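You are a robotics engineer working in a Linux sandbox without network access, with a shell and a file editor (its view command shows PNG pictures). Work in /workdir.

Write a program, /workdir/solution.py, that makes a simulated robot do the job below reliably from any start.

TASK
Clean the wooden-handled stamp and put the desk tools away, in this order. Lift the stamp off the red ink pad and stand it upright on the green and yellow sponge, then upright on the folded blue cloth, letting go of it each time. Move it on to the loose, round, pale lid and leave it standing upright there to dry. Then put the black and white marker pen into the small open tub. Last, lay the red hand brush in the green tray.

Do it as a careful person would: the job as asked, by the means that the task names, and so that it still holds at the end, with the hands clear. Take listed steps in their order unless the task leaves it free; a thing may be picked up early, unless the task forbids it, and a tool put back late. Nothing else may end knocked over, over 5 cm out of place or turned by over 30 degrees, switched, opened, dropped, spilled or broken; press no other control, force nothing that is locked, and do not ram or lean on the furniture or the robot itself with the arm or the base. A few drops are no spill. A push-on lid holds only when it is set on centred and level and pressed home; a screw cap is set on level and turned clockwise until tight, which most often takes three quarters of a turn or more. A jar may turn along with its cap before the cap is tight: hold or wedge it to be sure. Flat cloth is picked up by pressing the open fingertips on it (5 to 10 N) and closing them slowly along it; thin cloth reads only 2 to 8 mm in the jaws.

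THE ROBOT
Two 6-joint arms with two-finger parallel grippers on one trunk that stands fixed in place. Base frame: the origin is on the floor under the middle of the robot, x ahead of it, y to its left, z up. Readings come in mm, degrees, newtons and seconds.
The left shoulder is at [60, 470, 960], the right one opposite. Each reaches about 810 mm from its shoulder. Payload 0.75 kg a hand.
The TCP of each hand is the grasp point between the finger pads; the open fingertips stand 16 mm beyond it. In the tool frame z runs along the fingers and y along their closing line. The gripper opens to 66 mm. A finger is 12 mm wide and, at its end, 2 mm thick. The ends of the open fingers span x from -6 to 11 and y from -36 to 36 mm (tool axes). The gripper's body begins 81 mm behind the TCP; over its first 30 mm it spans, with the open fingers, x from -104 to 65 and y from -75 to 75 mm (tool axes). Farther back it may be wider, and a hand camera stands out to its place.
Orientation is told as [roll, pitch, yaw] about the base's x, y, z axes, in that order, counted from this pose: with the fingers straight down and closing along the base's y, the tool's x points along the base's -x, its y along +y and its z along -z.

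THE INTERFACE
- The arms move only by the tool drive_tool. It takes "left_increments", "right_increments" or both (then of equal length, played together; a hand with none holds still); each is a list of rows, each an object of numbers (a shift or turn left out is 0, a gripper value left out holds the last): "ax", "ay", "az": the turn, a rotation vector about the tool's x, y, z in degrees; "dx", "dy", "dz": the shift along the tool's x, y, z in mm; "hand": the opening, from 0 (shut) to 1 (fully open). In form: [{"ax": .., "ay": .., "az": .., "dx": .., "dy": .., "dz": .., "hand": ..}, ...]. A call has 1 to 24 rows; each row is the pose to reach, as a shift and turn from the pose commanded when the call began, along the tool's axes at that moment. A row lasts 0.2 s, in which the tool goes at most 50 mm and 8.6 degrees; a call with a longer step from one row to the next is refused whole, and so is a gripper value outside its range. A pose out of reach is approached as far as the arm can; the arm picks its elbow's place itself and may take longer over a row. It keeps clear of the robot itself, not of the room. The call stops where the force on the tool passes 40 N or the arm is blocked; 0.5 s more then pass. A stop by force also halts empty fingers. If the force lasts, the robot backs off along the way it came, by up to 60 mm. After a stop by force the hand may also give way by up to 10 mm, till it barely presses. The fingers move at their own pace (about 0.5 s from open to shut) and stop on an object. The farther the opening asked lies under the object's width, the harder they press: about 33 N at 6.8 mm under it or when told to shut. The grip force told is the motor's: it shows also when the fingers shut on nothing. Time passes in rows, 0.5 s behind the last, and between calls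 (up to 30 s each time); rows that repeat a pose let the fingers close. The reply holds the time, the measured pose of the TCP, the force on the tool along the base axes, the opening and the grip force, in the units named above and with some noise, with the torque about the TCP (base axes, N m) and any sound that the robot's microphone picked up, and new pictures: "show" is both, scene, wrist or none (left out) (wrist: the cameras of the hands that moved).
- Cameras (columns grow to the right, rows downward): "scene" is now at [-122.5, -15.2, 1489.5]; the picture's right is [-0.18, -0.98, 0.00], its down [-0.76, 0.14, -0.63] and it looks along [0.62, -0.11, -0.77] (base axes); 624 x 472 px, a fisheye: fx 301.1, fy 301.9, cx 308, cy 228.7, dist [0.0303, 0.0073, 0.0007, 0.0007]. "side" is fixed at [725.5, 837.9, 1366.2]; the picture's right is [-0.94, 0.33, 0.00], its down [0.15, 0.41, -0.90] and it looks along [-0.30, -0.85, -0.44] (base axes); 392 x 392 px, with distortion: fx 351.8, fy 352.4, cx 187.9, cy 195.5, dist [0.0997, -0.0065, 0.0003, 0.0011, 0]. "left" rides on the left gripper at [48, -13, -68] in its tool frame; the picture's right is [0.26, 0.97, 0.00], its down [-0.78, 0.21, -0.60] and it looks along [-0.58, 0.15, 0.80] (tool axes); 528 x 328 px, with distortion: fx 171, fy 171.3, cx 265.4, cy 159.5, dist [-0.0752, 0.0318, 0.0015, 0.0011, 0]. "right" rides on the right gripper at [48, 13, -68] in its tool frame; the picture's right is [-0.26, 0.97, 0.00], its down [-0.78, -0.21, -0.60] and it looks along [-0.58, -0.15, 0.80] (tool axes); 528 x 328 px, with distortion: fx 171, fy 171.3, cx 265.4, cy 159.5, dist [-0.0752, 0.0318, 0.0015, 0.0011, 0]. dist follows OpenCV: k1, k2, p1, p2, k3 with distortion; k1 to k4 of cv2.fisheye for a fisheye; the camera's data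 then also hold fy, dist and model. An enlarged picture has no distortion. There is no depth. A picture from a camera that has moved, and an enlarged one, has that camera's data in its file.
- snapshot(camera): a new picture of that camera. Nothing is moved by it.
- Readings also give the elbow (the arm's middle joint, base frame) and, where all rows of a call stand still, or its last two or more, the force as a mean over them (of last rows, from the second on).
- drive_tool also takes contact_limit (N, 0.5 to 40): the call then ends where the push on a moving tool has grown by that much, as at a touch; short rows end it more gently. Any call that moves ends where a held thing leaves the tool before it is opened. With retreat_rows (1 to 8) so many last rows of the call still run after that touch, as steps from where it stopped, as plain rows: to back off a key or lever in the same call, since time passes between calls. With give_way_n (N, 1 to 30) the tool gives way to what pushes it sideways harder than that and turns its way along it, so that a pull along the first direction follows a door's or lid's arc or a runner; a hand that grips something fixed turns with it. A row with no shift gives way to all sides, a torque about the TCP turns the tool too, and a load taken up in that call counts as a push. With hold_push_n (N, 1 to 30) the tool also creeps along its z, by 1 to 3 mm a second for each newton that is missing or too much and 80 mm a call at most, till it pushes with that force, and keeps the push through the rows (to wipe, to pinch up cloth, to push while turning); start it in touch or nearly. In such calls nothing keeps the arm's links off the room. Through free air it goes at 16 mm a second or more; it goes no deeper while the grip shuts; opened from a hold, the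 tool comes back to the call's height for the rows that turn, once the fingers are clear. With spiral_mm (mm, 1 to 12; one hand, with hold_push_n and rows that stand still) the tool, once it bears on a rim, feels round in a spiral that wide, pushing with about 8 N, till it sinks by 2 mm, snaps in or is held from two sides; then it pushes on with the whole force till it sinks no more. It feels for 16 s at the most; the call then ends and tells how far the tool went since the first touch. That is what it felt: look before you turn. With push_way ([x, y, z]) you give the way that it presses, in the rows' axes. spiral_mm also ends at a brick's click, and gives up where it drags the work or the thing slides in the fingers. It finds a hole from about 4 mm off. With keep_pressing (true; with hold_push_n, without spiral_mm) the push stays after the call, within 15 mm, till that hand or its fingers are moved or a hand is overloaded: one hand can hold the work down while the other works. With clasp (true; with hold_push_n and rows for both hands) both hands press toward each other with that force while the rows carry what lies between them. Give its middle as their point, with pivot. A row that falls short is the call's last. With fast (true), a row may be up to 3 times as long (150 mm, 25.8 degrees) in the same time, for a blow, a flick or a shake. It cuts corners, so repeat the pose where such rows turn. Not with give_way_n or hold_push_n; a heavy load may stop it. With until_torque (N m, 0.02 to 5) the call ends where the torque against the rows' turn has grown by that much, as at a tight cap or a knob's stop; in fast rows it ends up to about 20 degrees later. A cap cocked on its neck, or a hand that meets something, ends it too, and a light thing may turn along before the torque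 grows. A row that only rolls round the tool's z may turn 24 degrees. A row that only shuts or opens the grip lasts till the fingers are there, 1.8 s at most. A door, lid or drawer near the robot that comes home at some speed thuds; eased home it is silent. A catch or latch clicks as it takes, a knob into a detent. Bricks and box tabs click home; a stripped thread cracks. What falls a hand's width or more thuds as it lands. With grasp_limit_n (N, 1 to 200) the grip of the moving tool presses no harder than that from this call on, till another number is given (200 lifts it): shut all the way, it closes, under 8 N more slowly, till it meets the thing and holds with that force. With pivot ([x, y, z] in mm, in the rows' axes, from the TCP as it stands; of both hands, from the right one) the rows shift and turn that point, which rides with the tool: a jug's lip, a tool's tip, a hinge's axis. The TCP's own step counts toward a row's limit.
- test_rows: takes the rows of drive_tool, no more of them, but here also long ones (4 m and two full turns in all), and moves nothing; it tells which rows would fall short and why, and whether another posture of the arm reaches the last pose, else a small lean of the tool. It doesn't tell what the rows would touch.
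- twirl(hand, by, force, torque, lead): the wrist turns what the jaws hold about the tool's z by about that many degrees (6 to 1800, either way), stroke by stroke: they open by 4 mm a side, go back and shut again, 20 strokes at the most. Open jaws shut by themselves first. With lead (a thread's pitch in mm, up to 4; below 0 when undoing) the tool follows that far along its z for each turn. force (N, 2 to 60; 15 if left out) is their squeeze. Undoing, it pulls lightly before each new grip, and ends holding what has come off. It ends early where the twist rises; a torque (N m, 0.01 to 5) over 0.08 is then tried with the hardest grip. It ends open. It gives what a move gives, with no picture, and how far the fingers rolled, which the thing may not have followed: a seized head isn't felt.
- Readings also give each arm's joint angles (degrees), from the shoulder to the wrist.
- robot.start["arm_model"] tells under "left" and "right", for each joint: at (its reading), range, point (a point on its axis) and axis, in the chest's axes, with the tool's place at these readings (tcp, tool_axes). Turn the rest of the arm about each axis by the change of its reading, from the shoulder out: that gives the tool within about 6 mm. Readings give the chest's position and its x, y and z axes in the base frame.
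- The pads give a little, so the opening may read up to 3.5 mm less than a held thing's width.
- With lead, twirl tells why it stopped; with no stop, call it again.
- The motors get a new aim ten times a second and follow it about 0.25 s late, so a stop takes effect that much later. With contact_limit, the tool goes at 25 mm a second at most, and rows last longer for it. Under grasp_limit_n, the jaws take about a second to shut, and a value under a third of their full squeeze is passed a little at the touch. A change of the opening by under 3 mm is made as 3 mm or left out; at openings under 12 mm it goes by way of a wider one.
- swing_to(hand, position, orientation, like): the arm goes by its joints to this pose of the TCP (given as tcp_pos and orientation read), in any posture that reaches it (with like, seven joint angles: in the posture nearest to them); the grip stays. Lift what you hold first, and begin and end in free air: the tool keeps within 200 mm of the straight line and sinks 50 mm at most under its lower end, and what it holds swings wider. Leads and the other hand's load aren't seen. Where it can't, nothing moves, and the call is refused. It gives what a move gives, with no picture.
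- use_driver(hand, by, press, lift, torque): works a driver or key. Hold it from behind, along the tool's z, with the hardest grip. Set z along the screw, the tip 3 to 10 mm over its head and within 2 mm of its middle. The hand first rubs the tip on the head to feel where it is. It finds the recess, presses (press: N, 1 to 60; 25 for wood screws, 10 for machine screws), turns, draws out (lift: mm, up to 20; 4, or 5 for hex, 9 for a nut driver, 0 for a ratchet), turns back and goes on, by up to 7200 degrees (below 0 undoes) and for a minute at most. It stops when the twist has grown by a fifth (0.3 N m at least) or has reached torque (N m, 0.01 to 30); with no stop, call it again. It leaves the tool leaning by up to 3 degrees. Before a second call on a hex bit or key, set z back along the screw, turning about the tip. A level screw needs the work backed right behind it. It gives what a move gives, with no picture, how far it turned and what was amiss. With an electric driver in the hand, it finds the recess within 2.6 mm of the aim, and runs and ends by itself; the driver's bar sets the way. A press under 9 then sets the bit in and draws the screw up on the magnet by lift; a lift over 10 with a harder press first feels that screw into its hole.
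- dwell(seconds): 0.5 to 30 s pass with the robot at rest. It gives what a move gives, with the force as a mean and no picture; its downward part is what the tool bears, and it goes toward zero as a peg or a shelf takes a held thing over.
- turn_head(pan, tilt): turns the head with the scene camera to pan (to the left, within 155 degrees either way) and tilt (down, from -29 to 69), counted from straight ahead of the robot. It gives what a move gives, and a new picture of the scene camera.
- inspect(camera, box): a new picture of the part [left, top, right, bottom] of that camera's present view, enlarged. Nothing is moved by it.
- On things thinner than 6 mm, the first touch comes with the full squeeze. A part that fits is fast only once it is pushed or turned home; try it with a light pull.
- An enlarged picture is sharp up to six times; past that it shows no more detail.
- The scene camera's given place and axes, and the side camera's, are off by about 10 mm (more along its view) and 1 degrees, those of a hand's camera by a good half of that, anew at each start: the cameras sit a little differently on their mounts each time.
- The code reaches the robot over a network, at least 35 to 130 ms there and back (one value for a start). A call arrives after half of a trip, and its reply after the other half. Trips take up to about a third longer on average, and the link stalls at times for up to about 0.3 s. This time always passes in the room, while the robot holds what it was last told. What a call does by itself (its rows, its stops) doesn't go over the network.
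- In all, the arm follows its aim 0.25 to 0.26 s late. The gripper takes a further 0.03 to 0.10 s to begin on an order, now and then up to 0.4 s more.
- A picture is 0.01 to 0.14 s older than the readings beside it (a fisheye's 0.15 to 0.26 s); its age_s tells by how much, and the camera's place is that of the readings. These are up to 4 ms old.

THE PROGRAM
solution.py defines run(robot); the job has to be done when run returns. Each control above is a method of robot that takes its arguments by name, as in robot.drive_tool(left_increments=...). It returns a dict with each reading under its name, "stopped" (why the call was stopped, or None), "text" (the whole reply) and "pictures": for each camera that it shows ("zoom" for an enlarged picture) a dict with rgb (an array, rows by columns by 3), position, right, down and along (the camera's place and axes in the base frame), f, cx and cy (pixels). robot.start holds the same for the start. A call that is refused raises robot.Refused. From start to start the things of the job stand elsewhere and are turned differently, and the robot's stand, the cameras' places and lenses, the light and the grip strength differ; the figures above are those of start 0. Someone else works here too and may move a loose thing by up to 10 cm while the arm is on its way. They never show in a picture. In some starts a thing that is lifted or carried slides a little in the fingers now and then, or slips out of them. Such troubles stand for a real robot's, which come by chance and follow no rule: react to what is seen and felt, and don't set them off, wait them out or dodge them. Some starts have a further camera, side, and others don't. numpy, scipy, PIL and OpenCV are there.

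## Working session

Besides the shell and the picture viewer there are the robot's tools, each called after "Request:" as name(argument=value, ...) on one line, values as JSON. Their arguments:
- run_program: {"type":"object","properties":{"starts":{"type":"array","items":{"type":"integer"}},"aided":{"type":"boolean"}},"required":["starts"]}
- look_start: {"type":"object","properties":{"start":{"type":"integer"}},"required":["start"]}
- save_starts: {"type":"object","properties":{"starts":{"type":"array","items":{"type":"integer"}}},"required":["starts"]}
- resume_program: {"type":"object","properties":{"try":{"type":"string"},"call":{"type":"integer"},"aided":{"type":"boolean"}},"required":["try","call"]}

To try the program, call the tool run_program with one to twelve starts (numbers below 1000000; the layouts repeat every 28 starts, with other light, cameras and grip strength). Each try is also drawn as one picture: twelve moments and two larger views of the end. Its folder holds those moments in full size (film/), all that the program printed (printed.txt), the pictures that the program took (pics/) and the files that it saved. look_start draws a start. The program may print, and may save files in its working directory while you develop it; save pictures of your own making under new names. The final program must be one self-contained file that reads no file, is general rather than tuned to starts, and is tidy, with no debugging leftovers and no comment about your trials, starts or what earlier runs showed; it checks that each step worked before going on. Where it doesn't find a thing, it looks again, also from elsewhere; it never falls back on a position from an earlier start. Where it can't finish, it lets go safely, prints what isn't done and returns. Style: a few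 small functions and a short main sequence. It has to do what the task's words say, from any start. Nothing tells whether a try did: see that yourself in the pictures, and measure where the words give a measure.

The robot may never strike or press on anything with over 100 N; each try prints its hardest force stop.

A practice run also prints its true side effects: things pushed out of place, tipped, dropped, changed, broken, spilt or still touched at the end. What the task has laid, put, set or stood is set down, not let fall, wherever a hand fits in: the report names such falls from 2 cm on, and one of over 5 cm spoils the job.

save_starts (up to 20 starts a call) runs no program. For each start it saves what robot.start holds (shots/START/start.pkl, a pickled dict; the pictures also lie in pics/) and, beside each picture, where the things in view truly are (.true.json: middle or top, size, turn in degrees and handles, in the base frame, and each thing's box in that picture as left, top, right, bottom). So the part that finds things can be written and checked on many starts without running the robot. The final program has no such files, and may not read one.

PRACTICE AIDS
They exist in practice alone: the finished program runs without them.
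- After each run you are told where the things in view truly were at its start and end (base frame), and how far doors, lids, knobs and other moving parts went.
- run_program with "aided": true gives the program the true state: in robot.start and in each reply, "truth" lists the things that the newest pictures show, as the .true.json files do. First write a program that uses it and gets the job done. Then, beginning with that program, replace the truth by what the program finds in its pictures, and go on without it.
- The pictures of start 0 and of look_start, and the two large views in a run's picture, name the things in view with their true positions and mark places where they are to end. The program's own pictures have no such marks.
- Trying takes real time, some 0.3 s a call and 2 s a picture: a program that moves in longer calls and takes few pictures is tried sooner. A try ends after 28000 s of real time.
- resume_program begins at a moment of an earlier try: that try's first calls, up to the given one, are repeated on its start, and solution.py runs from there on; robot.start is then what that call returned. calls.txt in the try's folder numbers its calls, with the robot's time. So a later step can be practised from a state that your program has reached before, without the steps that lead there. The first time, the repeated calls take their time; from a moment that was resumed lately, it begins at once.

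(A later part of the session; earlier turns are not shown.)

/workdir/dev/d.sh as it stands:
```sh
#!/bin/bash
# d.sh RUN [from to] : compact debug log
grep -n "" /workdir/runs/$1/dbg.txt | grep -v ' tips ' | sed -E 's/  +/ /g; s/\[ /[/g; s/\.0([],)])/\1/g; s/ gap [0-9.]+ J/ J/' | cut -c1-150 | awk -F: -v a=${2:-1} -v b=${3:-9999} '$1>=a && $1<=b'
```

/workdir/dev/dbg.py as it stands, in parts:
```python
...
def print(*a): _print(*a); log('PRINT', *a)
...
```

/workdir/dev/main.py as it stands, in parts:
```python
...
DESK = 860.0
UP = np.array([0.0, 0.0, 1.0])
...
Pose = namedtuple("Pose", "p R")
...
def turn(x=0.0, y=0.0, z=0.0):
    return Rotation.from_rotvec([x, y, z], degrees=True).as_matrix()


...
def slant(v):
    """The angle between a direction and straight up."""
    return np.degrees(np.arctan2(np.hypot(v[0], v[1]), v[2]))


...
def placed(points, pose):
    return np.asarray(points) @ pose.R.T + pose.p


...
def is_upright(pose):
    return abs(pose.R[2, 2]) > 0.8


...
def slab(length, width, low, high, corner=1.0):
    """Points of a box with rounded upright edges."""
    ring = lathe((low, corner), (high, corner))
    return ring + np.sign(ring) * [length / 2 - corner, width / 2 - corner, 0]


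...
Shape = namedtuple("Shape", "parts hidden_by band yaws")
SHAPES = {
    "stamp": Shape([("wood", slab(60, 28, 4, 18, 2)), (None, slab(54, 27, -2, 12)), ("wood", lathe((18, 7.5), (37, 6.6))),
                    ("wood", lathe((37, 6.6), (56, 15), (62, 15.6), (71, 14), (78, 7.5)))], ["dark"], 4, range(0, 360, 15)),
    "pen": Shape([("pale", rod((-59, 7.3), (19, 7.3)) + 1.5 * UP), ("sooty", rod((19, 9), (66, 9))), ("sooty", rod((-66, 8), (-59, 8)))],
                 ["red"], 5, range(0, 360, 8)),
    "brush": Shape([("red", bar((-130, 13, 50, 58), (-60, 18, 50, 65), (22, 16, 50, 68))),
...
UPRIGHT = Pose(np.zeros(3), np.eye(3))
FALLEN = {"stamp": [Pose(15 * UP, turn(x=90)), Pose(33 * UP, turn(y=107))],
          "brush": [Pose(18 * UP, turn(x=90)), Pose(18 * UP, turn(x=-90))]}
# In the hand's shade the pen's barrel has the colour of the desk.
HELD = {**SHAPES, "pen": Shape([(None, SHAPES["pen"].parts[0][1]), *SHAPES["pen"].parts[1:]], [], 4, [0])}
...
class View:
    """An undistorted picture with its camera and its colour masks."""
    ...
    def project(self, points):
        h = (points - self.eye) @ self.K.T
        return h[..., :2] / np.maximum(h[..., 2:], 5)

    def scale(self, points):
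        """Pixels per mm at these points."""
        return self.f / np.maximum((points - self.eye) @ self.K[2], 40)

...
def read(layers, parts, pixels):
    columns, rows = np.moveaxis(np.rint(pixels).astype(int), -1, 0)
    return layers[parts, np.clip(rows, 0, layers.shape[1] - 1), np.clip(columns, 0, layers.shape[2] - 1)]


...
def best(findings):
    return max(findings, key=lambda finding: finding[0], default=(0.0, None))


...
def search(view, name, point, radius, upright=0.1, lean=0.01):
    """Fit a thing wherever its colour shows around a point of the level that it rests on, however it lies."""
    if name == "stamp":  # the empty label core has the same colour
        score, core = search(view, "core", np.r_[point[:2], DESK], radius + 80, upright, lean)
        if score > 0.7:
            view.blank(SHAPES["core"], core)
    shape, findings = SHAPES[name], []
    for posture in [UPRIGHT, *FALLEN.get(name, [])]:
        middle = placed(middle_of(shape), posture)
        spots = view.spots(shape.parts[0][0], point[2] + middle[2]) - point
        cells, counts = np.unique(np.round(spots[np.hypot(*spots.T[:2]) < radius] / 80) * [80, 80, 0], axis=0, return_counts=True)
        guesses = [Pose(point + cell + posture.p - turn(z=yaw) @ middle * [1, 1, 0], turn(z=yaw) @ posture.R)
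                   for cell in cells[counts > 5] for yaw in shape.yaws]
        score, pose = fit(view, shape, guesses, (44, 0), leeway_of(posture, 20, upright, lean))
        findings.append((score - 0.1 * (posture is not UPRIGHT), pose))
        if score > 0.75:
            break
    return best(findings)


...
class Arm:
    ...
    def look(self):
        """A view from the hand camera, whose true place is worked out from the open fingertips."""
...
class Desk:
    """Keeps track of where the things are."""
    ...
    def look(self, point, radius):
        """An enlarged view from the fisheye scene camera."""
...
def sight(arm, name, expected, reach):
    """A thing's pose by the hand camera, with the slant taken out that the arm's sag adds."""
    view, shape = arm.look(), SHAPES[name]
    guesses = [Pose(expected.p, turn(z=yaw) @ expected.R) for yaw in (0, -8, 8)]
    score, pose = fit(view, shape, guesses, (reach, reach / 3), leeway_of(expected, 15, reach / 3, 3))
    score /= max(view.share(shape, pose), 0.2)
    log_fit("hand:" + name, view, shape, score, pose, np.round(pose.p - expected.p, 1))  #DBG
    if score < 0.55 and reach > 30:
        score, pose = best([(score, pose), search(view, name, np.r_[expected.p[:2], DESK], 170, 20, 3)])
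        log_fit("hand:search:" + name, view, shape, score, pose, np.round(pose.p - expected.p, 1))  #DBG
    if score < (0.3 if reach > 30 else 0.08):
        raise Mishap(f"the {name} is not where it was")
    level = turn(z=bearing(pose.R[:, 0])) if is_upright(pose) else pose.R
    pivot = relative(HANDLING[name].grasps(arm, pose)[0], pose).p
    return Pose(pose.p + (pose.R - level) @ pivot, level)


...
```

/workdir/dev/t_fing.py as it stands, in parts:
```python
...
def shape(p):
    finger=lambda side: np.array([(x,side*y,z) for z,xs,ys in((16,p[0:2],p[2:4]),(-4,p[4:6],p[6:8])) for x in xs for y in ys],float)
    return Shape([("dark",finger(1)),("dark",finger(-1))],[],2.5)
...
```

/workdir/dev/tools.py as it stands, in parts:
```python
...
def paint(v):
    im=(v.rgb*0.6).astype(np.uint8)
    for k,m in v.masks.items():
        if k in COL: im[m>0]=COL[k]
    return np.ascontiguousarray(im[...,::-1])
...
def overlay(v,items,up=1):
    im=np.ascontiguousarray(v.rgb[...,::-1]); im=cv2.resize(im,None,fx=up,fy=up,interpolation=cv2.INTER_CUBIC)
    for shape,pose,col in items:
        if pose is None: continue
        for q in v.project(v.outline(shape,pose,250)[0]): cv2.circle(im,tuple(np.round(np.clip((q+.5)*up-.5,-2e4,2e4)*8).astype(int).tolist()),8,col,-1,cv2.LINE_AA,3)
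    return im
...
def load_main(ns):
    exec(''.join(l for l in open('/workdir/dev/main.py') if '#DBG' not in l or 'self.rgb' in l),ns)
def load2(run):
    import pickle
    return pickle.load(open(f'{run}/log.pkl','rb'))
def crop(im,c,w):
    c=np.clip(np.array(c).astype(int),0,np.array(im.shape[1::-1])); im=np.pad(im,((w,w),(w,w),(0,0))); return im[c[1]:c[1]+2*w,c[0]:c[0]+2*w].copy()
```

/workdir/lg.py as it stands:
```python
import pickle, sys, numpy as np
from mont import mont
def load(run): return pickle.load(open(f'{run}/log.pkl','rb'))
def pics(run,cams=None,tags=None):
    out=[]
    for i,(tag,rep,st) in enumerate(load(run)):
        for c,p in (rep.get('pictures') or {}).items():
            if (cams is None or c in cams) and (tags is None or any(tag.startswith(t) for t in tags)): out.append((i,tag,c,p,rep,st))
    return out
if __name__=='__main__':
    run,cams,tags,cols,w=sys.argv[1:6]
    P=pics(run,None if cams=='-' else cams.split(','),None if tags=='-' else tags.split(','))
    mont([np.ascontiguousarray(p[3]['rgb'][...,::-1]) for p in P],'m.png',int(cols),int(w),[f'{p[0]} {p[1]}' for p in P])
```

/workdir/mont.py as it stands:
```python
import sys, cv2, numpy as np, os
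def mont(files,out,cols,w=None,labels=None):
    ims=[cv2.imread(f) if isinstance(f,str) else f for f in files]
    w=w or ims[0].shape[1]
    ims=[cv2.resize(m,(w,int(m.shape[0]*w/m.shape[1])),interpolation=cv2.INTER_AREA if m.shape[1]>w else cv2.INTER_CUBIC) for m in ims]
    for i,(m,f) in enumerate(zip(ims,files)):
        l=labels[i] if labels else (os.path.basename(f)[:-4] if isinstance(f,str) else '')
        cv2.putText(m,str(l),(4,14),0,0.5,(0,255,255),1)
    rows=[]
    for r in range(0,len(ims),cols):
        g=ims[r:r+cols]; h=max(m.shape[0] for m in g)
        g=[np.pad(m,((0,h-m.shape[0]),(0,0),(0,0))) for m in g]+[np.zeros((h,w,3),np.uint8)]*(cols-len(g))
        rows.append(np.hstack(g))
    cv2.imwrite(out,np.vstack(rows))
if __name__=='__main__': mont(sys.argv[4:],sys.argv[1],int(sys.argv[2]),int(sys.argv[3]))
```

```bash
cd /workdir && cat > dev/t_fall4.py <<'E'
from tools import *
import os,time,glob; os.chdir('/workdir'); load_main(globals())
ims=[];labs=[]
for r,i,c in [(20,36,(347,214,876)),(21,41,(445,94,876)),(26,37,(396,237,879)),(42,41,(390,92,877))]:
    L,F=load2(f'runs/017_start{r}'); c=np.array(c,float)
    k=[j for j,l in enumerate(L) if l[0]=='dwell'][0]
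    ids=[j for j in range(k,k+25) if L[j][0]=='inspect' and L[j][2]['camera']=='scene']
    for j in ids[1:4]:
        v=View(L[j][1]['pictures']['zoom']); q=v.project(c)
        if not (0<q[0]<v.rgb.shape[1] and 0<q[1]<v.rgb.shape[0]): continue
        a=crop(overlay(v,[]),q,60); b=crop(paint(v),q,60)
        cs,cp=search(v,'core',np.r_[c[:2],DESK],460)
        s,p=search(v,'stamp',np.r_[c[:2],DESK+14],120); s2,p2=search(v,'stamp',Desk.TILES[0]+14*UP,380)
        print(r,j,'core %.2f'%cs,np.round(cp.p),'near %.2f'%s,np.round(p.p),'wide %.2f'%s2,np.round(p2.p))
        ims.append(np.vstack([crop(overlay(v,[(SHAPES['stamp'],p,(0,255,0))]),q,60),b])); labs.append(f'{r} {j}')
mont(ims,'m.png',8,190,labs)
E
python3 dev/t_fall4.py
```

```text
20 35 core 0.99 [511. 282. 860.] near 0.62 [345. 164. 890.] wide 0.62 [345. 164. 890.]
20 36 core 0.99 [512. 282. 860.] near 0.42 [334. 159. 904.] wide 0.42 [334. 159. 904.]
21 39 core 0.99 [522. 236. 860.] near 0.15 [404.  75. 874.] wide 0.24 [701.  87. 907.]
21 40 core 0.99 [524. 236. 860.] near 0.15 [405.  76. 874.] wide 0.24 [700.  86. 908.]
21 41 core 0.46 [734.  90. 860.] near 0.21 [405.  75. 874.] wide 0.24 [701.  87. 908.]
26 36 core 0.99 [515. 371. 860.] near 0.26 [338. 210. 908.] wide 0.29 [743. 209. 902.]
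26 37 core 0.99 [515. 371. 860.] near 0.23 [340. 211. 908.] wide 0.29 [743. 209. 904.]
42 40 core 0.99 [519. 270. 860.] near 0.38 [324.  96. 884.] wide 0.38 [324.  96. 884.]
42 41 core 0.99 [519. 270. 860.] near 0.28 [328.  97. 891.] wide 0.30 [753. 112. 904.]
42 42 core 0.45 [ 721. -190.  860.] near 0.25 [325.  96. 887.] wide 0.25 [324.  96. 885.]
```

View /workdir/m.png

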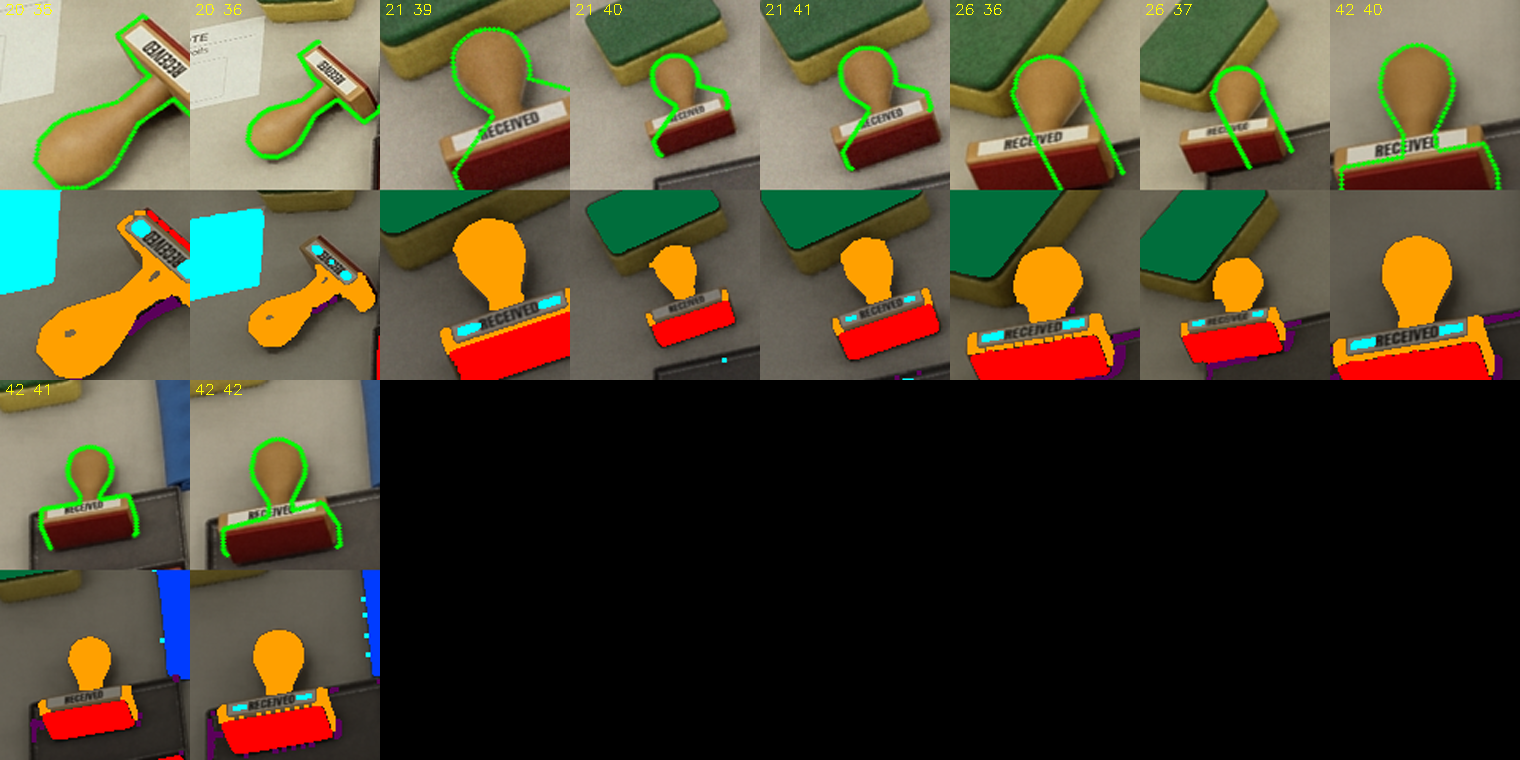

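```bash
cd /workdir && python3 - <<'E'
s=open('dev/main.py').read()
def rep(a,b,n=1):
    global s
    assert s.count(a)==n,(a,s.count(a))
    s=s.replace(a,b)
rep('''FALLEN = {"stamp": [Pose(15 * UP, turn(x=90)), Pose(33 * UP, turn(y=107))],
          "brush"''','''FALLEN = {"stamp": [Pose(20 * UP, turn(x=95))], "brush"''')
rep('''# In the hand's shade''','''# A fallen stamp shows its label and its sole, so only its handle counts.
LYING = {**SHAPES, "stamp": Shape([*SHAPES["stamp"].parts[:1:-1], (None, slab(62, 32, 0, 21))], ["dark"], 4, range(0, 360, 15))}
# In the hand's shade''')
rep('''    shape, findings = SHAPES[name], []
    for posture in [UPRIGHT, *FALLEN.get(name, [])]:
        middle''','''    findings = []
    for posture in [UPRIGHT, *FALLEN.get(name, [])]:
        shape = SHAPES[name] if posture is UPRIGHT else LYING[name]
        middle''')
rep('''        if score > 0.75:
            break
    return best(findings)''','''        if findings[0][0] > 0.5:
            break
    return best(findings)''')
rep('''    view, shape = arm.look(), SHAPES[name]
''','''    view, shape = arm.look(), SHAPES[name] if is_upright(expected) else LYING[name]
''')
open('dev/main.py','w').write(s)
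E
cat > dev/t_fall5.py <<'E'
from tools import *
import os,time,glob; os.chdir('/workdir'); load_main(globals())
runs=[f'015_start{r}' for r in (20,21,24,25,26)]+[f'016_start{r}' for r in (30,31,32,34,38,39,40)]+[f'017_start{r}' for r in (20,21,26,42,43)]
ims=[];labs=[];bad=[]
for r in runs:
    L,F=load2('runs/'+r); ins=[i for i,l in enumerate(L) if l[0]=='inspect']; k=[i for i,l in enumerate(L) if l[0]=='dwell'][0]
    t=[t for i in ins if k<i<k+22 for t in L[i][1]['truth'] if t['name']=='rubber stamp'][1]; c=np.array(t['centre']); after=[i for i in ins if i>k]
    ids=after[:1]+after[4:6] if r.startswith('016') else [i for i in after if L[i][2]['camera']=='scene'][2:3]
    out=f'{r} t{t["tilt"]}'
    for i in ids:
        v=View(L[i][1]['pictures']['zoom']); hand=L[i][2]['camera']!='scene'
        s,p=search(v,'stamp',np.r_[c[:2],DESK],170,20,3) if hand else search(v,'stamp',Desk.TILES[0]+14*UP,380)
        out+=f' | {s:.2f} {np.round(placed([0,0,39],p)-c).astype(int)} t{slant(p.R[:,2]):.0f}'
        w=int(v.scale(c)*70); ims.append(crop(overlay(v,[(LYING['stamp'],p,(0,255,0))]),v.project(c),w)); labs.append(f'{r[-2:]} {i} {s:.2f}')
        if not hand:
            cv2.circle(v.masks['wood'],tuple(v.project(c).astype(int).tolist()),int(v.scale(c)*90),0,-1); bad.append(round(float(search(v,'stamp',Desk.TILES[0]+14*UP,380)[0]),2))
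    print(out)
print('false',sorted(bad))
mont(ims,'m.png',11,140,labs)
E
python3 dev/t_fall5.py
```

```text
015_start20 t78 | 0.58 [-12 -12   4] t88
015_start21 t121 | 0.80 [ -9 -11   1] t92
015_start24 t89 | 0.76 [-9  1 14] t92
015_start25 t96 | 0.79 [34  9 13] t95
015_start26 t107 | 0.59 [-25  -7   8] t106
016_start30 t89 | 0.78 [-1  5 15] t104 | 0.88 [4 0 2] t94 | 0.58 [ 57   9 -20] t90
016_start31 t89 | 0.73 [-12  13  15] t109 | 0.89 [ 5 -6  5] t91 | 0.89 [ 2 -4  4] t90
016_start32 t107 | 0.89 [-5 15  7] t89 | 0.31 [ 0 20 -8] t98 | 0.30 [28 43 -2] t100
016_start34 t97 | 0.73 [12  6 12] t99 | 0.86 [ 2 -2 -2] t97 | 0.79 [ 5  0 -1] t97
016_start38 t89 | 0.89 [-33 -14  14] t90 | 0.34 [28 -7 24] t101 | 0.55 [ 33 -10   6] t102
016_start39 t84 | 0.79 [23 -5 -3] t99 | 0.81 [ 3  0 -4] t87 | 0.88 [-3  1 10] t91
016_start40 t95 | 0.77 [-22 -26  13] t94 | 0.75 [  5   3 -13] t95 | 0.77 [ 3  2 -7] t98
017_start20 t89 | 0.75 [-25 -19  15] t101
017_start21 t89 | 0.84 [-19 -14  14] t85
017_start26 t97 | 0.80 [-28  -6  11] t90
017_start42 t94 | 0.89 [-24   2  14] t96
017_start43 t85 | 0.36 [-1  5  4] t92
false [0.21, 0.22, 0.23, 0.26, 0.27, 0.28, 0.3, 0.3, 0.3, 0.3, 0.31, 0.35, 0.35, 0.36, 0.36, 0.37, 0.38]
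```

View /workdir/m.png

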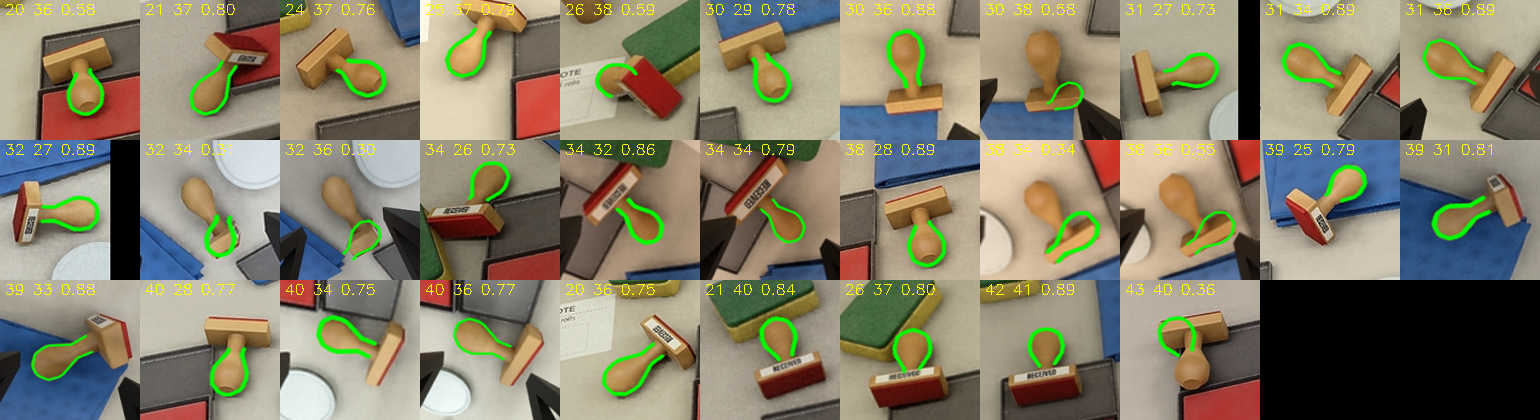

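```bash
cd /workdir && for s in 20 42; do echo "--- $s"; n=$(grep -n 'DROPPED' runs/017_start$s/dbg.txt | tail -1 | cut -d: -f1); dev/d.sh 017_start$s $n 999 | grep 'fit#\|PRINT\|==\|STOP\|dz\|truth\|DROP\|grip 0' | grep -v ' tray [01]\.' | head -24 | cut -c1-125; done
```

```text
--- 20
163:DROPPED 0.28170591074668655 ([278, -456, 878], 94, 90)
167:PRINT brush to tray: the brush is not in the hand
173: fit#142 brush 0.67 ([234, -460, 850], -88) ([278, -456, 878], 94, 90)
175: fit#143 brush 0.68 ([234, -459, 850], -88) ([278, -456, 878], 94, 90)
177:== brush tray right
182: fit#146 hand:brush 0.92 ([238, -482, 850], -84) [4.1 -23.1 0.4] ([278, -456, 878], 94, 90)
185: fit#148 hand:brush 0.68 ([234, -487, 845], -83) [-4.2 -4.9 -5.7] ([278, -456, 878], 94, 90)
188: STOP stopped in row 2 (right hand): the force on the tool passed its limit at 41 N (the readings are from after the
192: STOP stopped in row 2 (right hand): the force on the tool passed its limit at 49 N (the readings are from after the
194: STOP stopped in row 3 (right hand): the force on the tool passed its limit at 49 N (the readings are from after the
196: STOP stopped in row 3 (right hand): the force on the tool passed its limit at 49 N (the readings are from after the
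198: grip 0 gap 0.0
199: truth grasped brush ([278, -456, 878], 94, 90)
200:PRINT brush to tray: the brush is not in the hand
207: fit#164 brush 0.66 ([234, -458, 849], -88) ([278, -456, 878], 94, 90)
209: fit#165 brush 0.68 ([234, -459, 850], -88) ([278, -456, 878], 94, 90)
211:== brush tray right
216: fit#168 hand:brush 0.82 ([244, -501, 828], -84) [9.7 -41.4 -22.1] ([278, -456, 878], 94, 90)
220: STOP stopped in row 2 (right hand): the force on the tool passed its limit at 41 N (the readings are from after the
223: fit#173 hand:brush 0.44 ([239, -530, 828], -83) [-4.7 -29.9 0.9] ([278, -456, 878], 94, 90)
227: STOP stopped in row 2 (right hand): the force on the tool passed its limit at 40 N (the readings are from after the
230: STOP stopped in row 2 (right hand): the force on the tool passed its limit at 57 N (the readings are from after the
232: STOP stopped in row 3 (right hand): the force on the tool passed its limit at 49 N (the readings are from after the
234: STOP stopped in row 3 (right hand): the force on the tool passed its limit at 50 N (the readings are from after the
--- 42
168:DROPPED 0.12285232755513276 ([248, -533, 890], 93, 177)
171:PRINT brush to tray: the brush is not in the hand
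177: fit#158 brush 0.00 None ([248, -533, 890], 93, 177)
178: fit#161 brush 0.36 ([164, -520, 851], -87) ([248, -533, 890], 93, 177)
182: fit#163 brush 0.07 ([296, -1, 860], 90) ([248, -533, 890], 93, 177)
186: fit#167 brush -0.02 ([192, -341, 860], -96) ([248, -533, 890], 93, 177)
190: fit#171 brush 0.26 ([185, -534, 859], -86) ([248, -533, 890], 93, 177)
191:PRINT brush to tray: the brush is nowhere to be seen
193: fit#174 brush 0.00 None ([248, -533, 890], 93, 177)
194: fit#177 brush 0.36 ([164, -520, 851], -87) ([248, -533, 890], 93, 177)
198: fit#179 brush 0.08 ([291, -1, 860], 86) ([248, -533, 890], 93, 177)
202: fit#183 brush 0.00 ([185, -390, 860], 72) ([248, -533, 890], 93, 177)
206: fit#187 brush 0.21 ([189, -544, 875], 102) ([248, -533, 890], 93, 177)
207:PRINT brush to tray: the brush is nowhere to be seen
209: fit#190 brush 0.00 None ([248, -533, 890], 93, 177)
210: fit#193 brush 0.44 ([279, -516, 900], -79) ([248, -533, 890], 93, 177)
212:== brush tray right
217: fit#196 hand:brush 0.13 ([312, -575, 863], -76) [33. -59.5 -36.5] ([248, -533, 890], 93, 177)
218: fit#196 hand:search:brush 0.27 ([317, -606, 865], -78) [37.9 -90. -34.9] ([248, -533, 890], 93, 177)
219:PRINT brush to tray: the brush is not where it was
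223: fit#200 brush 0.00 None ([248, -533, 890], 93, 177)
224: fit#203 brush 0.42 ([278, -514, 900], -80) ([248, -533, 890], 93, 177)
228: fit#205 brush 0.08 ([294, -2, 860], 88) ([248, -533, 890], 93, 177)
232: fit#209 brush -0.02 ([192, -349, 860], -96) ([248, -533, 890], 93, 177)
```

```bash
cd /workdir && cat dev/build.sh && wc -l dev/main.py dev/dbg.py && sed -n 1,420p dev/main.py
```

```text
#!/bin/bash
cd /workdir/dev
if [ "$1" = final ]; then grep -v '#DBG' main.py > ../solution.py; else cat main.py dbg.py > ../solution.py; fi
python3 -c "import ast;ast.parse(open('/workdir/solution.py').read())" && wc -l ../solution.py
  819 dev/main.py
   39 dev/dbg.py
  858 total
"""Clean the stamp on the sponge and the cloth, stand it on the lid, and put the pen and the brush away.

Things are found by fitting their outlines to colour masks. The scene camera surveys the desk, lines
a held thing up with its place and checks the outcome; the hand cameras guide the grasps.
Lengths are in mm, angles in degrees, places in the base frame.
"""
from collections import namedtuple
from itertools import dropwhile, product

import cv2
import numpy as np
from scipy.spatial.transform import Rotation

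DESK = 860.0
UP = np.array([0.0, 0.0, 1.0])
FINGERS_DOWN = np.diag([-1.0, 1.0, -1.0])
Pose = namedtuple("Pose", "p R")


class Mishap(Exception):
    """A step did not work out, but may be tried again."""


# ---------------------------------------------------------------- geometry

def turn(x=0.0, y=0.0, z=0.0):
    return Rotation.from_rotvec([x, y, z], degrees=True).as_matrix()


def bearing(v):
    return np.degrees(np.arctan2(v[1], v[0]))


def slant(v):
    """The angle between a direction and straight up."""
    return np.degrees(np.arctan2(np.hypot(v[0], v[1]), v[2]))


def wrap(angle):
    return (angle + 180) % 360 - 180


def facing(heading, tilt=0.0):
    """Tool axes with the fingers swung from straight down toward a heading."""
    return turn(z=heading) @ turn(y=-tilt) @ FINGERS_DOWN


def heading_of(tool):
    return bearing(tool.R[:, 1]) - 90


def placed(points, pose):
    return np.asarray(points) @ pose.R.T + pose.p


def relative(pose, frame):
    return Pose((pose.p - frame.p) @ frame.R, frame.R.T @ pose.R)


def shifted(pose, by):
    return Pose(pose.p + by, pose.R)


def at_height(pose, height):
    return Pose(np.r_[pose.p[:2], height], pose.R)


def apart(a, b):
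    """The level distance between two poses."""
    return np.hypot(*(a.p - b.p)[:2])


def is_upright(pose):
    return abs(pose.R[2, 2]) > 0.8


# ---------------------------------------------------------------- shapes

def lathe(*profile):
    """Points of a round upright part, from (height, radius) pairs."""
    a = np.radians(np.arange(7.5, 360, 15))
    return np.vstack([np.c_[r * np.cos(a), r * np.sin(a), np.full(len(a), z)] for z, r in profile])


def rod(*profile):
    """Points of a round part that lies along x, from (x, radius) pairs."""
    return lathe(*profile)[:, ::-1] + [0, 0, 9]


def slab(length, width, low, high, corner=1.0):
    """Points of a box with rounded upright edges."""
    ring = lathe((low, corner), (high, corner))
    return ring + np.sign(ring) * [length / 2 - corner, width / 2 - corner, 0]


def bar(*sections):
    """Points of a part along x with blunt corners, from (x, half width, low, high) sections."""
    return np.array([(x, side * w * k, z) for x, w, low, high in sections for side in (-1, 1)
                     for k, z in ((0.7, low), (1, low + 3), (1, high - 3), (0.7, high))])


# A shape is a list of coloured convex parts over its origin; a part without colour only hides edges.
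# hidden_by names the colours that may cover it, band is the step of the search, yaws are the turns to try.
Shape = namedtuple("Shape", "parts hidden_by band yaws")
SHAPES = {
    "stamp": Shape([("wood", slab(60, 28, 4, 18, 2)), (None, slab(54, 27, -2, 12)), ("wood", lathe((18, 7.5), (37, 6.6))),
                    ("wood", lathe((37, 6.6), (56, 15), (62, 15.6), (71, 14), (78, 7.5)))], ["dark"], 4, range(0, 360, 15)),
    "pen": Shape([("pale", rod((-59, 7.3), (19, 7.3)) + 1.5 * UP), ("sooty", rod((19, 9), (66, 9))), ("sooty", rod((-66, 8), (-59, 8)))],
                 ["red"], 5, range(0, 360, 8)),
    "brush": Shape([("red", bar((-130, 13, 50, 58), (-60, 18, 50, 65), (22, 16, 50, 68))),
                    ("red", bar((0, 11, 57, 72), (130, 12, 62, 78), (142, 6, 64, 77)))], ["dark"], 8, range(0, 360, 6)),
    "sponge": Shape([("moss", slab(90, 60, 29, 32, 9))], ["dark", "wood"], 7, range(0, 180, 12)),
    "cloth": Shape([("blue", slab(146, 146, 4, 20, 10))], ["dark", "wood"], 15, range(0, 90, 10)),
    "tub": Shape([("pale", lathe((2, 36), (67, 41)))], ["dark", "red"], 7, [0]),
    "lid": Shape([("pale", lathe((6, 45), (9, 45)))], ["dark", "wood"], 6, [0]),
    "tray": Shape([("green", slab(331, 171, 0, 40))], ["dark", "red", "wood"], 12, range(0, 180, 6)),
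    "core": Shape([("wood", lathe((0, 15.5), (62, 15.5))), (None, lathe((56, 17), (64, 17)))], ["dark"], 4, [0]),
}
UPRIGHT = Pose(np.zeros(3), np.eye(3))
FALLEN = {"stamp": [Pose(20 * UP, turn(x=95))], "brush": [Pose(18 * UP, turn(x=90)), Pose(18 * UP, turn(x=-90))]}
# A fallen stamp shows its label and its sole, so only its handle counts.
LYING = {**SHAPES, "stamp": Shape([*SHAPES["stamp"].parts[:1:-1], (None, slab(62, 32, 0, 21))], ["dark"], 4, range(0, 360, 15))}
# In the hand's shade the pen's barrel has the colour of the desk.
HELD = {**SHAPES, "pen": Shape([(None, SHAPES["pen"].parts[0][1]), *SHAPES["pen"].parts[1:]], [], 4, [0])}
FINGERTIP = np.array([(x * width, y, z) for z, width, ys in ((16, 4.5, (33.5, 34.7)), (-4, 8.9, (34.3, 45))) for x in (-1, 1) for y in ys])
FINGERTIPS = Shape([("dark", FINGERTIP), ("dark", FINGERTIP * [1, -1, 1])], [], 2.5, [0])


def middle_of(shape):
    return np.vstack([points for _, points in shape.parts]).mean(0)


def pen_in_tub(flip):
    """What shows of the pen when it leans on the tub's rim, over the tub's origin."""
    leaning = Pose(np.array([24.0, 0.0, 52.0]), turn(y=-47) @ turn(z=flip))
    parts = [(colour, placed(points, leaning)) for colour, points in SHAPES["pen"].parts]
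    return Shape(parts + [(None, lathe((0, 41), (67, 43)))], [], 4, range(0, 360, 6))


# ---------------------------------------------------------------- seeing

OTHER, HIDDEN, OWN = range(3)
VOTES = np.array([[-1, -0.7, -1], [0, 0, 0], [1, 0.3, -0.3]])  # by what lies inside and outside an outline


def colours(rgb):
    """Masks of the things' colours, judged against the colour of the desk top."""
    log = np.log(cv2.GaussianBlur(rgb.astype(np.float32), (0, 0), 0.9) + 4)
    tone = np.dstack([log[..., 0] - log[..., 1], log[..., 2] - log[..., 1], log[..., 1]])
    tint = np.maximum(abs(tone[..., 0] - 0.05) / 0.17, abs(tone[..., 1] + 0.15) / 0.25)
    grey = tone[tint <= max(1, tint.min())]
    desk = np.median(grey[grey[:, 2] > np.percentile(grey[:, 2], 92) - 0.45], axis=0)
    r, b, light = np.moveaxis(tone - desk, 2, 0)
    dark = (light < -1.0) & (abs(r) < 0.3) & (b > -0.4) | (light + np.maximum(r, b) < -1.8) & (r > 0)
    masks = {"wood": (r > 0.1) & (r < 0.62) & (b < -0.22) & (b > -0.35 - 2.6 * r) & ~dark,
             "red": (r > 0.45) & (b > -0.45) | (r > 0.8),
             "moss": (r < -0.22) & (b < 0.1) & (b > 1.2 * r - 0.1) & ~dark,
             "green": (r < -0.18) & (b < 1.2 * r - 0.1),
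             "blue": (r < -0.22) & (b > 0.22),
             "pale": (b - r > 0.055) & (b < 0.28) & (b > -0.08) & (r < 0.01) & ~dark,
             "sooty": cv2.morphologyEx(np.uint8((light < -0.75) & (abs(r) < 0.3) & (b > -0.25)), cv2.MORPH_CLOSE, np.ones((5, 5))),
             "dark": dark}
    return {name: cv2.morphologyEx(mask.astype(np.uint8), cv2.MORPH_OPEN, np.ones((3, 3))) for name, mask in masks.items()}


class View:
    """An undistorted picture with its camera and its colour masks."""

    def __init__(self, picture):
        self.eye, self.f, along = picture["position"], picture["f"], picture["along"]
        self.K = np.array([self.f * picture["right"] + picture["cx"] * along, self.f * picture["down"] + picture["cy"] * along, along])
        self.masks = colours(picture["rgb"])
        self.rgb, self.id = picture["rgb"], picture.get("id")  #DBG

    def project(self, points):
        h = (points - self.eye) @ self.K.T
        return h[..., :2] / np.maximum(h[..., 2:], 5)

    def scale(self, points):
        """Pixels per mm at these points."""
        return self.f / np.maximum((points - self.eye) @ self.K[2], 40)

    def spots(self, colour, height):
        """Where the pixels of a colour lie if they are at this height."""
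        pixels = 4 * np.argwhere(self.masks[colour][::4, ::4])[:, ::-1]
        rays = np.c_[pixels, np.ones(len(pixels))] @ np.linalg.inv(self.K).T
        return self.eye + rays * (height - self.eye[2]) / np.minimum(rays[:, 2:], -0.02)

    def blank(self, shape, pose):
        """Take a known thing out of its colour's mask."""
        colour, points = shape.parts[0]
        cv2.fillConvexPoly(self.masks[colour], cv2.convexHull(self.project(placed(points, pose)).astype(np.int32)), 0)

    def share(self, shape, pose):
        """How much of a shape's outline lies within the picture."""
        pixels = self.project(self.outline(shape, pose, 100)[0])
        return ((pixels > 0) & (pixels < self.masks["dark"].shape[::-1])).all(1).mean()

    def evidence(self, shape):
        """For each part of a shape, whether a pixel has its colour, may hide it, or is something else."""
        cover = sum((self.masks[colour] for colour in shape.hidden_by), 0 * self.masks["dark"])
        hidden = cv2.dilate(cover, np.ones((7, 7))) > 0
        layers = np.array([np.where(self.masks.get(colour, 0), OWN, hidden) for colour, _ in shape.parts], np.uint8)
        layers[:, [0, -1]] = layers[:, :, [0, -1]] = HIDDEN
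        return layers

    def outline(self, shape, pose, count):
        """Points along a shape's silhouette, their normals in the picture, and the parts they belong to."""
        rims, samples = [], []
        for _, points in shape.parts:
            world = placed(points, pose)
            rim = world[cv2.convexHull(self.project(world).astype(np.float32), returnPoints=False)[:, 0]]
            edges = self.project(np.roll(rim, -1, axis=0)) - self.project(rim)
            lengths = np.linalg.norm(edges, axis=1) + 1e-9
            rims.append((rim, lengths, edges[:, ::-1] * [1, -1] / lengths[:, None]))
        spacing = sum(lengths.sum() for _, lengths, _ in rims) / count
        for part, (rim, lengths, normals) in enumerate(rims):
            if shape.parts[part][0]:
                at = np.interp(np.arange(0, lengths.sum(), spacing), np.r_[0, lengths.cumsum()], range(len(rim) + 1))
                i = at.astype(int) % len(rim)
                samples.append(np.c_[rim[i] + (at % 1)[:, None] * (np.roll(rim, -1, axis=0) - rim)[i], normals[i], 0 * i + part])
        samples = np.vstack(samples)
        for rim, _, normals in rims:
            outside = self.project(samples[:, :3]) @ normals.T - (self.project(rim) * normals).sum(1)
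            samples = samples[outside.max(1) > -0.1]
        return samples[:, :3], samples[:, 3:5], samples[:, 5].astype(int)


def read(layers, parts, pixels):
    columns, rows = np.moveaxis(np.rint(pixels).astype(int), -1, 0)
    return layers[parts, np.clip(rows, 0, layers.shape[1] - 1), np.clip(columns, 0, layers.shape[2] - 1)]


def votes(view, layers, outline, band, shifts):
    """How well an outline, shifted in each of these ways, parts a thing's colour from the rest (1 at best)."""
    points, normals, parts = outline
    pixels, across = view.project(points + shifts[:, None]), normals * band * view.scale(points)[:, None]
    return VOTES[read(layers, parts, pixels - across), read(layers, parts, pixels + across)].sum(1) / (len(points) + 1)


def refine(view, layers, shape, pose, leeway):
    """Pull a shape's outline on to the colour edges near it; returns the score and the pose."""
    middle, x, leeway = middle_of(shape), np.zeros(6), np.array(leeway, float)

    def moved(by):
        rotation = turn(*by[3:] * leeway[3:]) @ pose.R
        return Pose(pose.p + by[:3] * leeway[:3] + (pose.R - rotation) @ middle, rotation)

    for reach in np.geomspace(2 * shape.band, 2.5, 10):
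        points, normals, parts = view.outline(shape, moved(x), 300)
        own, scale, steps = (points - moved(x).p) @ moved(x).R, view.scale(points), np.linspace(-reach, reach, 41)
        lines = read(layers, parts, view.project(points) + steps[:, None, None] * scale[:, None] * normals)
        edges = np.where((lines[:-1] == OWN) & (lines[1:] == OTHER), steps[:-1, None] + reach / 40, 1e3)
        gaps = edges[abs(edges).argmin(0), range(len(points))]
        nudged = np.array([view.project(placed(own, moved(x + 0.01 * unit))) for unit in np.eye(6)])
        slopes = ((nudged - view.project(points)) * normals).sum(2) / scale / 0.01
        weights = 2 * np.maximum(1 - (gaps / reach) ** 2, 0) ** 2 / reach ** 2
        x += np.linalg.solve(slopes * weights @ slopes.T + np.eye(6), slopes @ (weights * gaps) - x)
    return votes(view, layers, view.outline(shape, moved(x), 300), shape.band / 2 + 0.5, np.zeros((1, 3)))[0], moved(x)


def best(findings):
    return max(findings, key=lambda finding: finding[0], default=(0.0, None))


def fit(view, shape, guesses, reach, leeway):
    """The score and pose of a shape's best fit within reach (level, upright) of any of the guesses.

    leeway tells how far it may then still be off, along and about the base axes."""
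    steps = [np.arange(-(span // shape.band), span // shape.band + 1) * shape.band for span in (reach[0], *reach)]
    layers, shifts, rough = view.evidence(shape), np.array(list(product(*steps))), []
    for guess in guesses:
        scores = votes(view, layers, view.outline(shape, guess, 100), shape.band, shifts)
        rough.append((scores.max(), shifted(guess, shifts[scores.argmax()])))
    rough.sort(key=lambda finding: -finding[0])
    return best(refine(view, layers, shape, pose, leeway) for _, pose in rough[:5])


def leeway_of(pose, level, upright, lean):
    return (level, level, upright, lean, lean, 10) if is_upright(pose) else (level, level, upright, 12, 12, 10)


def search(view, name, point, radius, upright=0.1, lean=0.01):
    """Fit a thing wherever its colour shows around a point of the level that it rests on, however it lies."""
    if name == "stamp":  # the empty label core has the same colour
        score, core = search(view, "core", np.r_[point[:2], DESK], radius + 80, upright, lean)
        if score > 0.7:
            view.blank(SHAPES["core"], core)
    findings = []
    for posture in [UPRIGHT, *FALLEN.get(name, [])]:
        shape = SHAPES[name] if posture is UPRIGHT else LYING[name]
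        middle = placed(middle_of(shape), posture)
        spots = view.spots(shape.parts[0][0], point[2] + middle[2]) - point
        cells, counts = np.unique(np.round(spots[np.hypot(*spots.T[:2]) < radius] / 80) * [80, 80, 0], axis=0, return_counts=True)
        guesses = [Pose(point + cell + posture.p - turn(z=yaw) @ middle * [1, 1, 0], turn(z=yaw) @ posture.R)
                   for cell in cells[counts > 5] for yaw in shape.yaws]
        score, pose = fit(view, shape, guesses, (44, 0), leeway_of(posture, 20, upright, lean))
        findings.append((score - 0.1 * (posture is not UPRIGHT), pose))
        if findings[0][0] > 0.5:
            break
    return best(findings)


# ---------------------------------------------------------------- moving

class Arm:
    """One arm. It moves on arcs about its shoulder and makes up for its friction by moving again."""

    REACH = 580  # from the shoulder to the wrist, which lies 200 behind the TCP

    def __init__(self, robot, side, sign, resting_azimuth):
        self.robot, self.side, self.sign, self.reading = robot, side, sign, robot.start
        self.shoulder = np.array([60.0, 470.0 * sign, 960.0])
        self.rest = self.from_polar([resting_azimuth, 255, 200, 0, 0, 0])
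        self.mount = (0.22, np.zeros(3))  # score and size of the hand camera's shift on its mount
        self.taken_at = None  # the tool's pose where it took up what it holds

    @property
    def pose(self):
        angles = self.reading[self.side + "_orientation"]
        return Pose(np.array(self.reading[self.side + "_tcp_pos"]), Rotation.from_euler("xyz", angles, degrees=True).as_matrix() @ FINGERS_DOWN)

    @property
    def gap(self):
        return self.reading[self.side + "_finger_gap"]

    def azimuth(self, point):
        return bearing(point - self.shoulder)

    def stretch(self, pose):
        return np.linalg.norm(pose.p - 200 * pose.R[:, 2] - self.shoulder)

    def bend(self, pose):
        """How far the wrist is from straight, for a tool that faces away from the shoulder."""
        forearm = slant(pose.p - 200 * pose.R[:, 2] - self.shoulder) + np.degrees(np.arccos(min(self.stretch(pose) / 606, 1)))
        return abs(slant(pose.R[:, 2]) - forearm)

    def to_polar(self, pose):
        """Azimuth, radius and height from the shoulder, then the tool's lean and roll as the arm sees them."""
        offset, axes = pose.p - self.shoulder, turn(z=-self.azimuth(pose.p)) @ pose.R @ FINGERS_DOWN
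        lean = Rotation.align_vectors([axes[:, 2]], [UP])[0]
        return np.r_[bearing(offset), np.hypot(*offset[:2]), offset[2], lean.as_rotvec(degrees=True)[:2], bearing(lean.inv().apply(axes[:, 0]))]

    def from_polar(self, q):
        return Pose(self.shoulder + turn(z=q[0]) @ [q[1], 0, q[2]], turn(z=q[0]) @ turn(q[3], q[4]) @ turn(z=q[5]) @ FINGERS_DOWN)

    def within_reach(self, pose, drop=0):
        """The pose, leant outward about a point so far below the TCP if the arm is too short for it."""
        axis = np.cross(turn(z=self.azimuth(pose.p))[:, 0], UP)
        leans = [turn(*angle * axis) for angle in range(40)]
        leant = [Pose(pose.p + drop * (lean[:, 2] - UP), lean @ pose.R) for lean in leans]
        return next((option for option in leant if self.stretch(option) < self.REACH), leant[-1])

    def drive(self, rows, **options):
        self.reading = self.robot.drive_tool(**{self.side + "_increments": rows}, **options)
        return self.reading["stopped"]

    def move(self, goal, step=30, **options):
        """Go to a pose; returns why the arm stopped early, if it did."""
        origin = self.pose
        start, end = self.to_polar(origin), self.to_polar(self.within_reach(goal))
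        probe = [self.from_polar(q) for q in np.linspace(start, end, 11)]
        hops = [relative(b, a) for a, b in zip(probe, probe[1:])]
        count = 10 * max(max(np.linalg.norm(hop.p) / step, np.degrees(Rotation.from_matrix(hop.R).magnitude()) / 6) for hop in hops)
        path = [self.from_polar(q) for q in [*np.linspace(start, end, int(count) + 2)[1:], end]]
        while path:
            hops = [relative(pose, origin) for pose in path[:24]]
            rows = [[*hop.p, *Rotation.from_matrix(hop.R).as_rotvec(degrees=True)] for hop in hops]
            stopped = self.drive([dict(zip(("dx", "dy", "dz", "ax", "ay", "az"), map(float, row))) for row in rows], **options)
            if stopped:
                log("   STOP", stopped[:110])  #DBG
                log_move(self, goal)  #DBG
                return stopped
            origin, path = path[:24][-1], path[24:]
        log_move(self, goal)  #DBG

    def go(self, goal, tolerance=40, step=30):
        """Move through free air until the tool is near enough to a pose."""
        stops = 0
        for _ in range(4):
            stops += bool(self.move(goal, step))
            if np.linalg.norm(self.pose.p - goal.p) < tolerance or stops > 1:
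                break
        if np.linalg.norm(self.pose.p - goal.p) > 40:
            raise Mishap("the arm did not get to its goal")

    def rise(self, height):
        """Lift the tool, drawing it in where the elbow would come too straight."""
        for _ in range(3):
            if self.pose.p[2] < height - 15:
                goal = at_height(self.pose, height)
                excess = max(self.stretch(goal) - max(self.stretch(self.pose), 550), 0)
                self.move(shifted(goal, turn(z=self.azimuth(goal.p)) @ [-excess, 0, 0]))

    def park(self):
        if np.linalg.norm(self.pose.p - self.rest.p) > 60:
            self.rise(1070)
            self.move(self.rest, step=45)

    def touch_down(self):
        """Creep straight down till something bears the tool."""
        for _ in range(6):
            before = self.pose.p[2]
            self.drive([{}] * 12, hold_push_n=4, push_way=(-self.pose.R[2]).tolist())
            log_move(self, self.pose)  #DBG
            if before - self.pose.p[2] < 3:
                break

    def grip(self, opening):
        self.drive([{"hand": opening / 66}] * 2)
        log("   grip", opening, "gap", self.gap)  #DBG

    def look(self):
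        """A view from the hand camera, whose true place is worked out from the open fingertips."""
        view = View(self.robot.inspect(camera=self.side, box=[100, 0, 428, 328])["pictures"]["zoom"])
        score, tips = fit(view, FINGERTIPS, [self.pose], (16, 18), (10, 10, 18, 1, 1, 1))
        log_fit("tips", view, FINGERTIPS, score, tips, np.round(-relative(tips, self.pose).p, 1))  #DBG
        self.mount = best([self.mount, (score, -relative(tips, self.pose).p)])
        view.eye = view.eye + self.pose.R @ self.mount[1]
        return view
```

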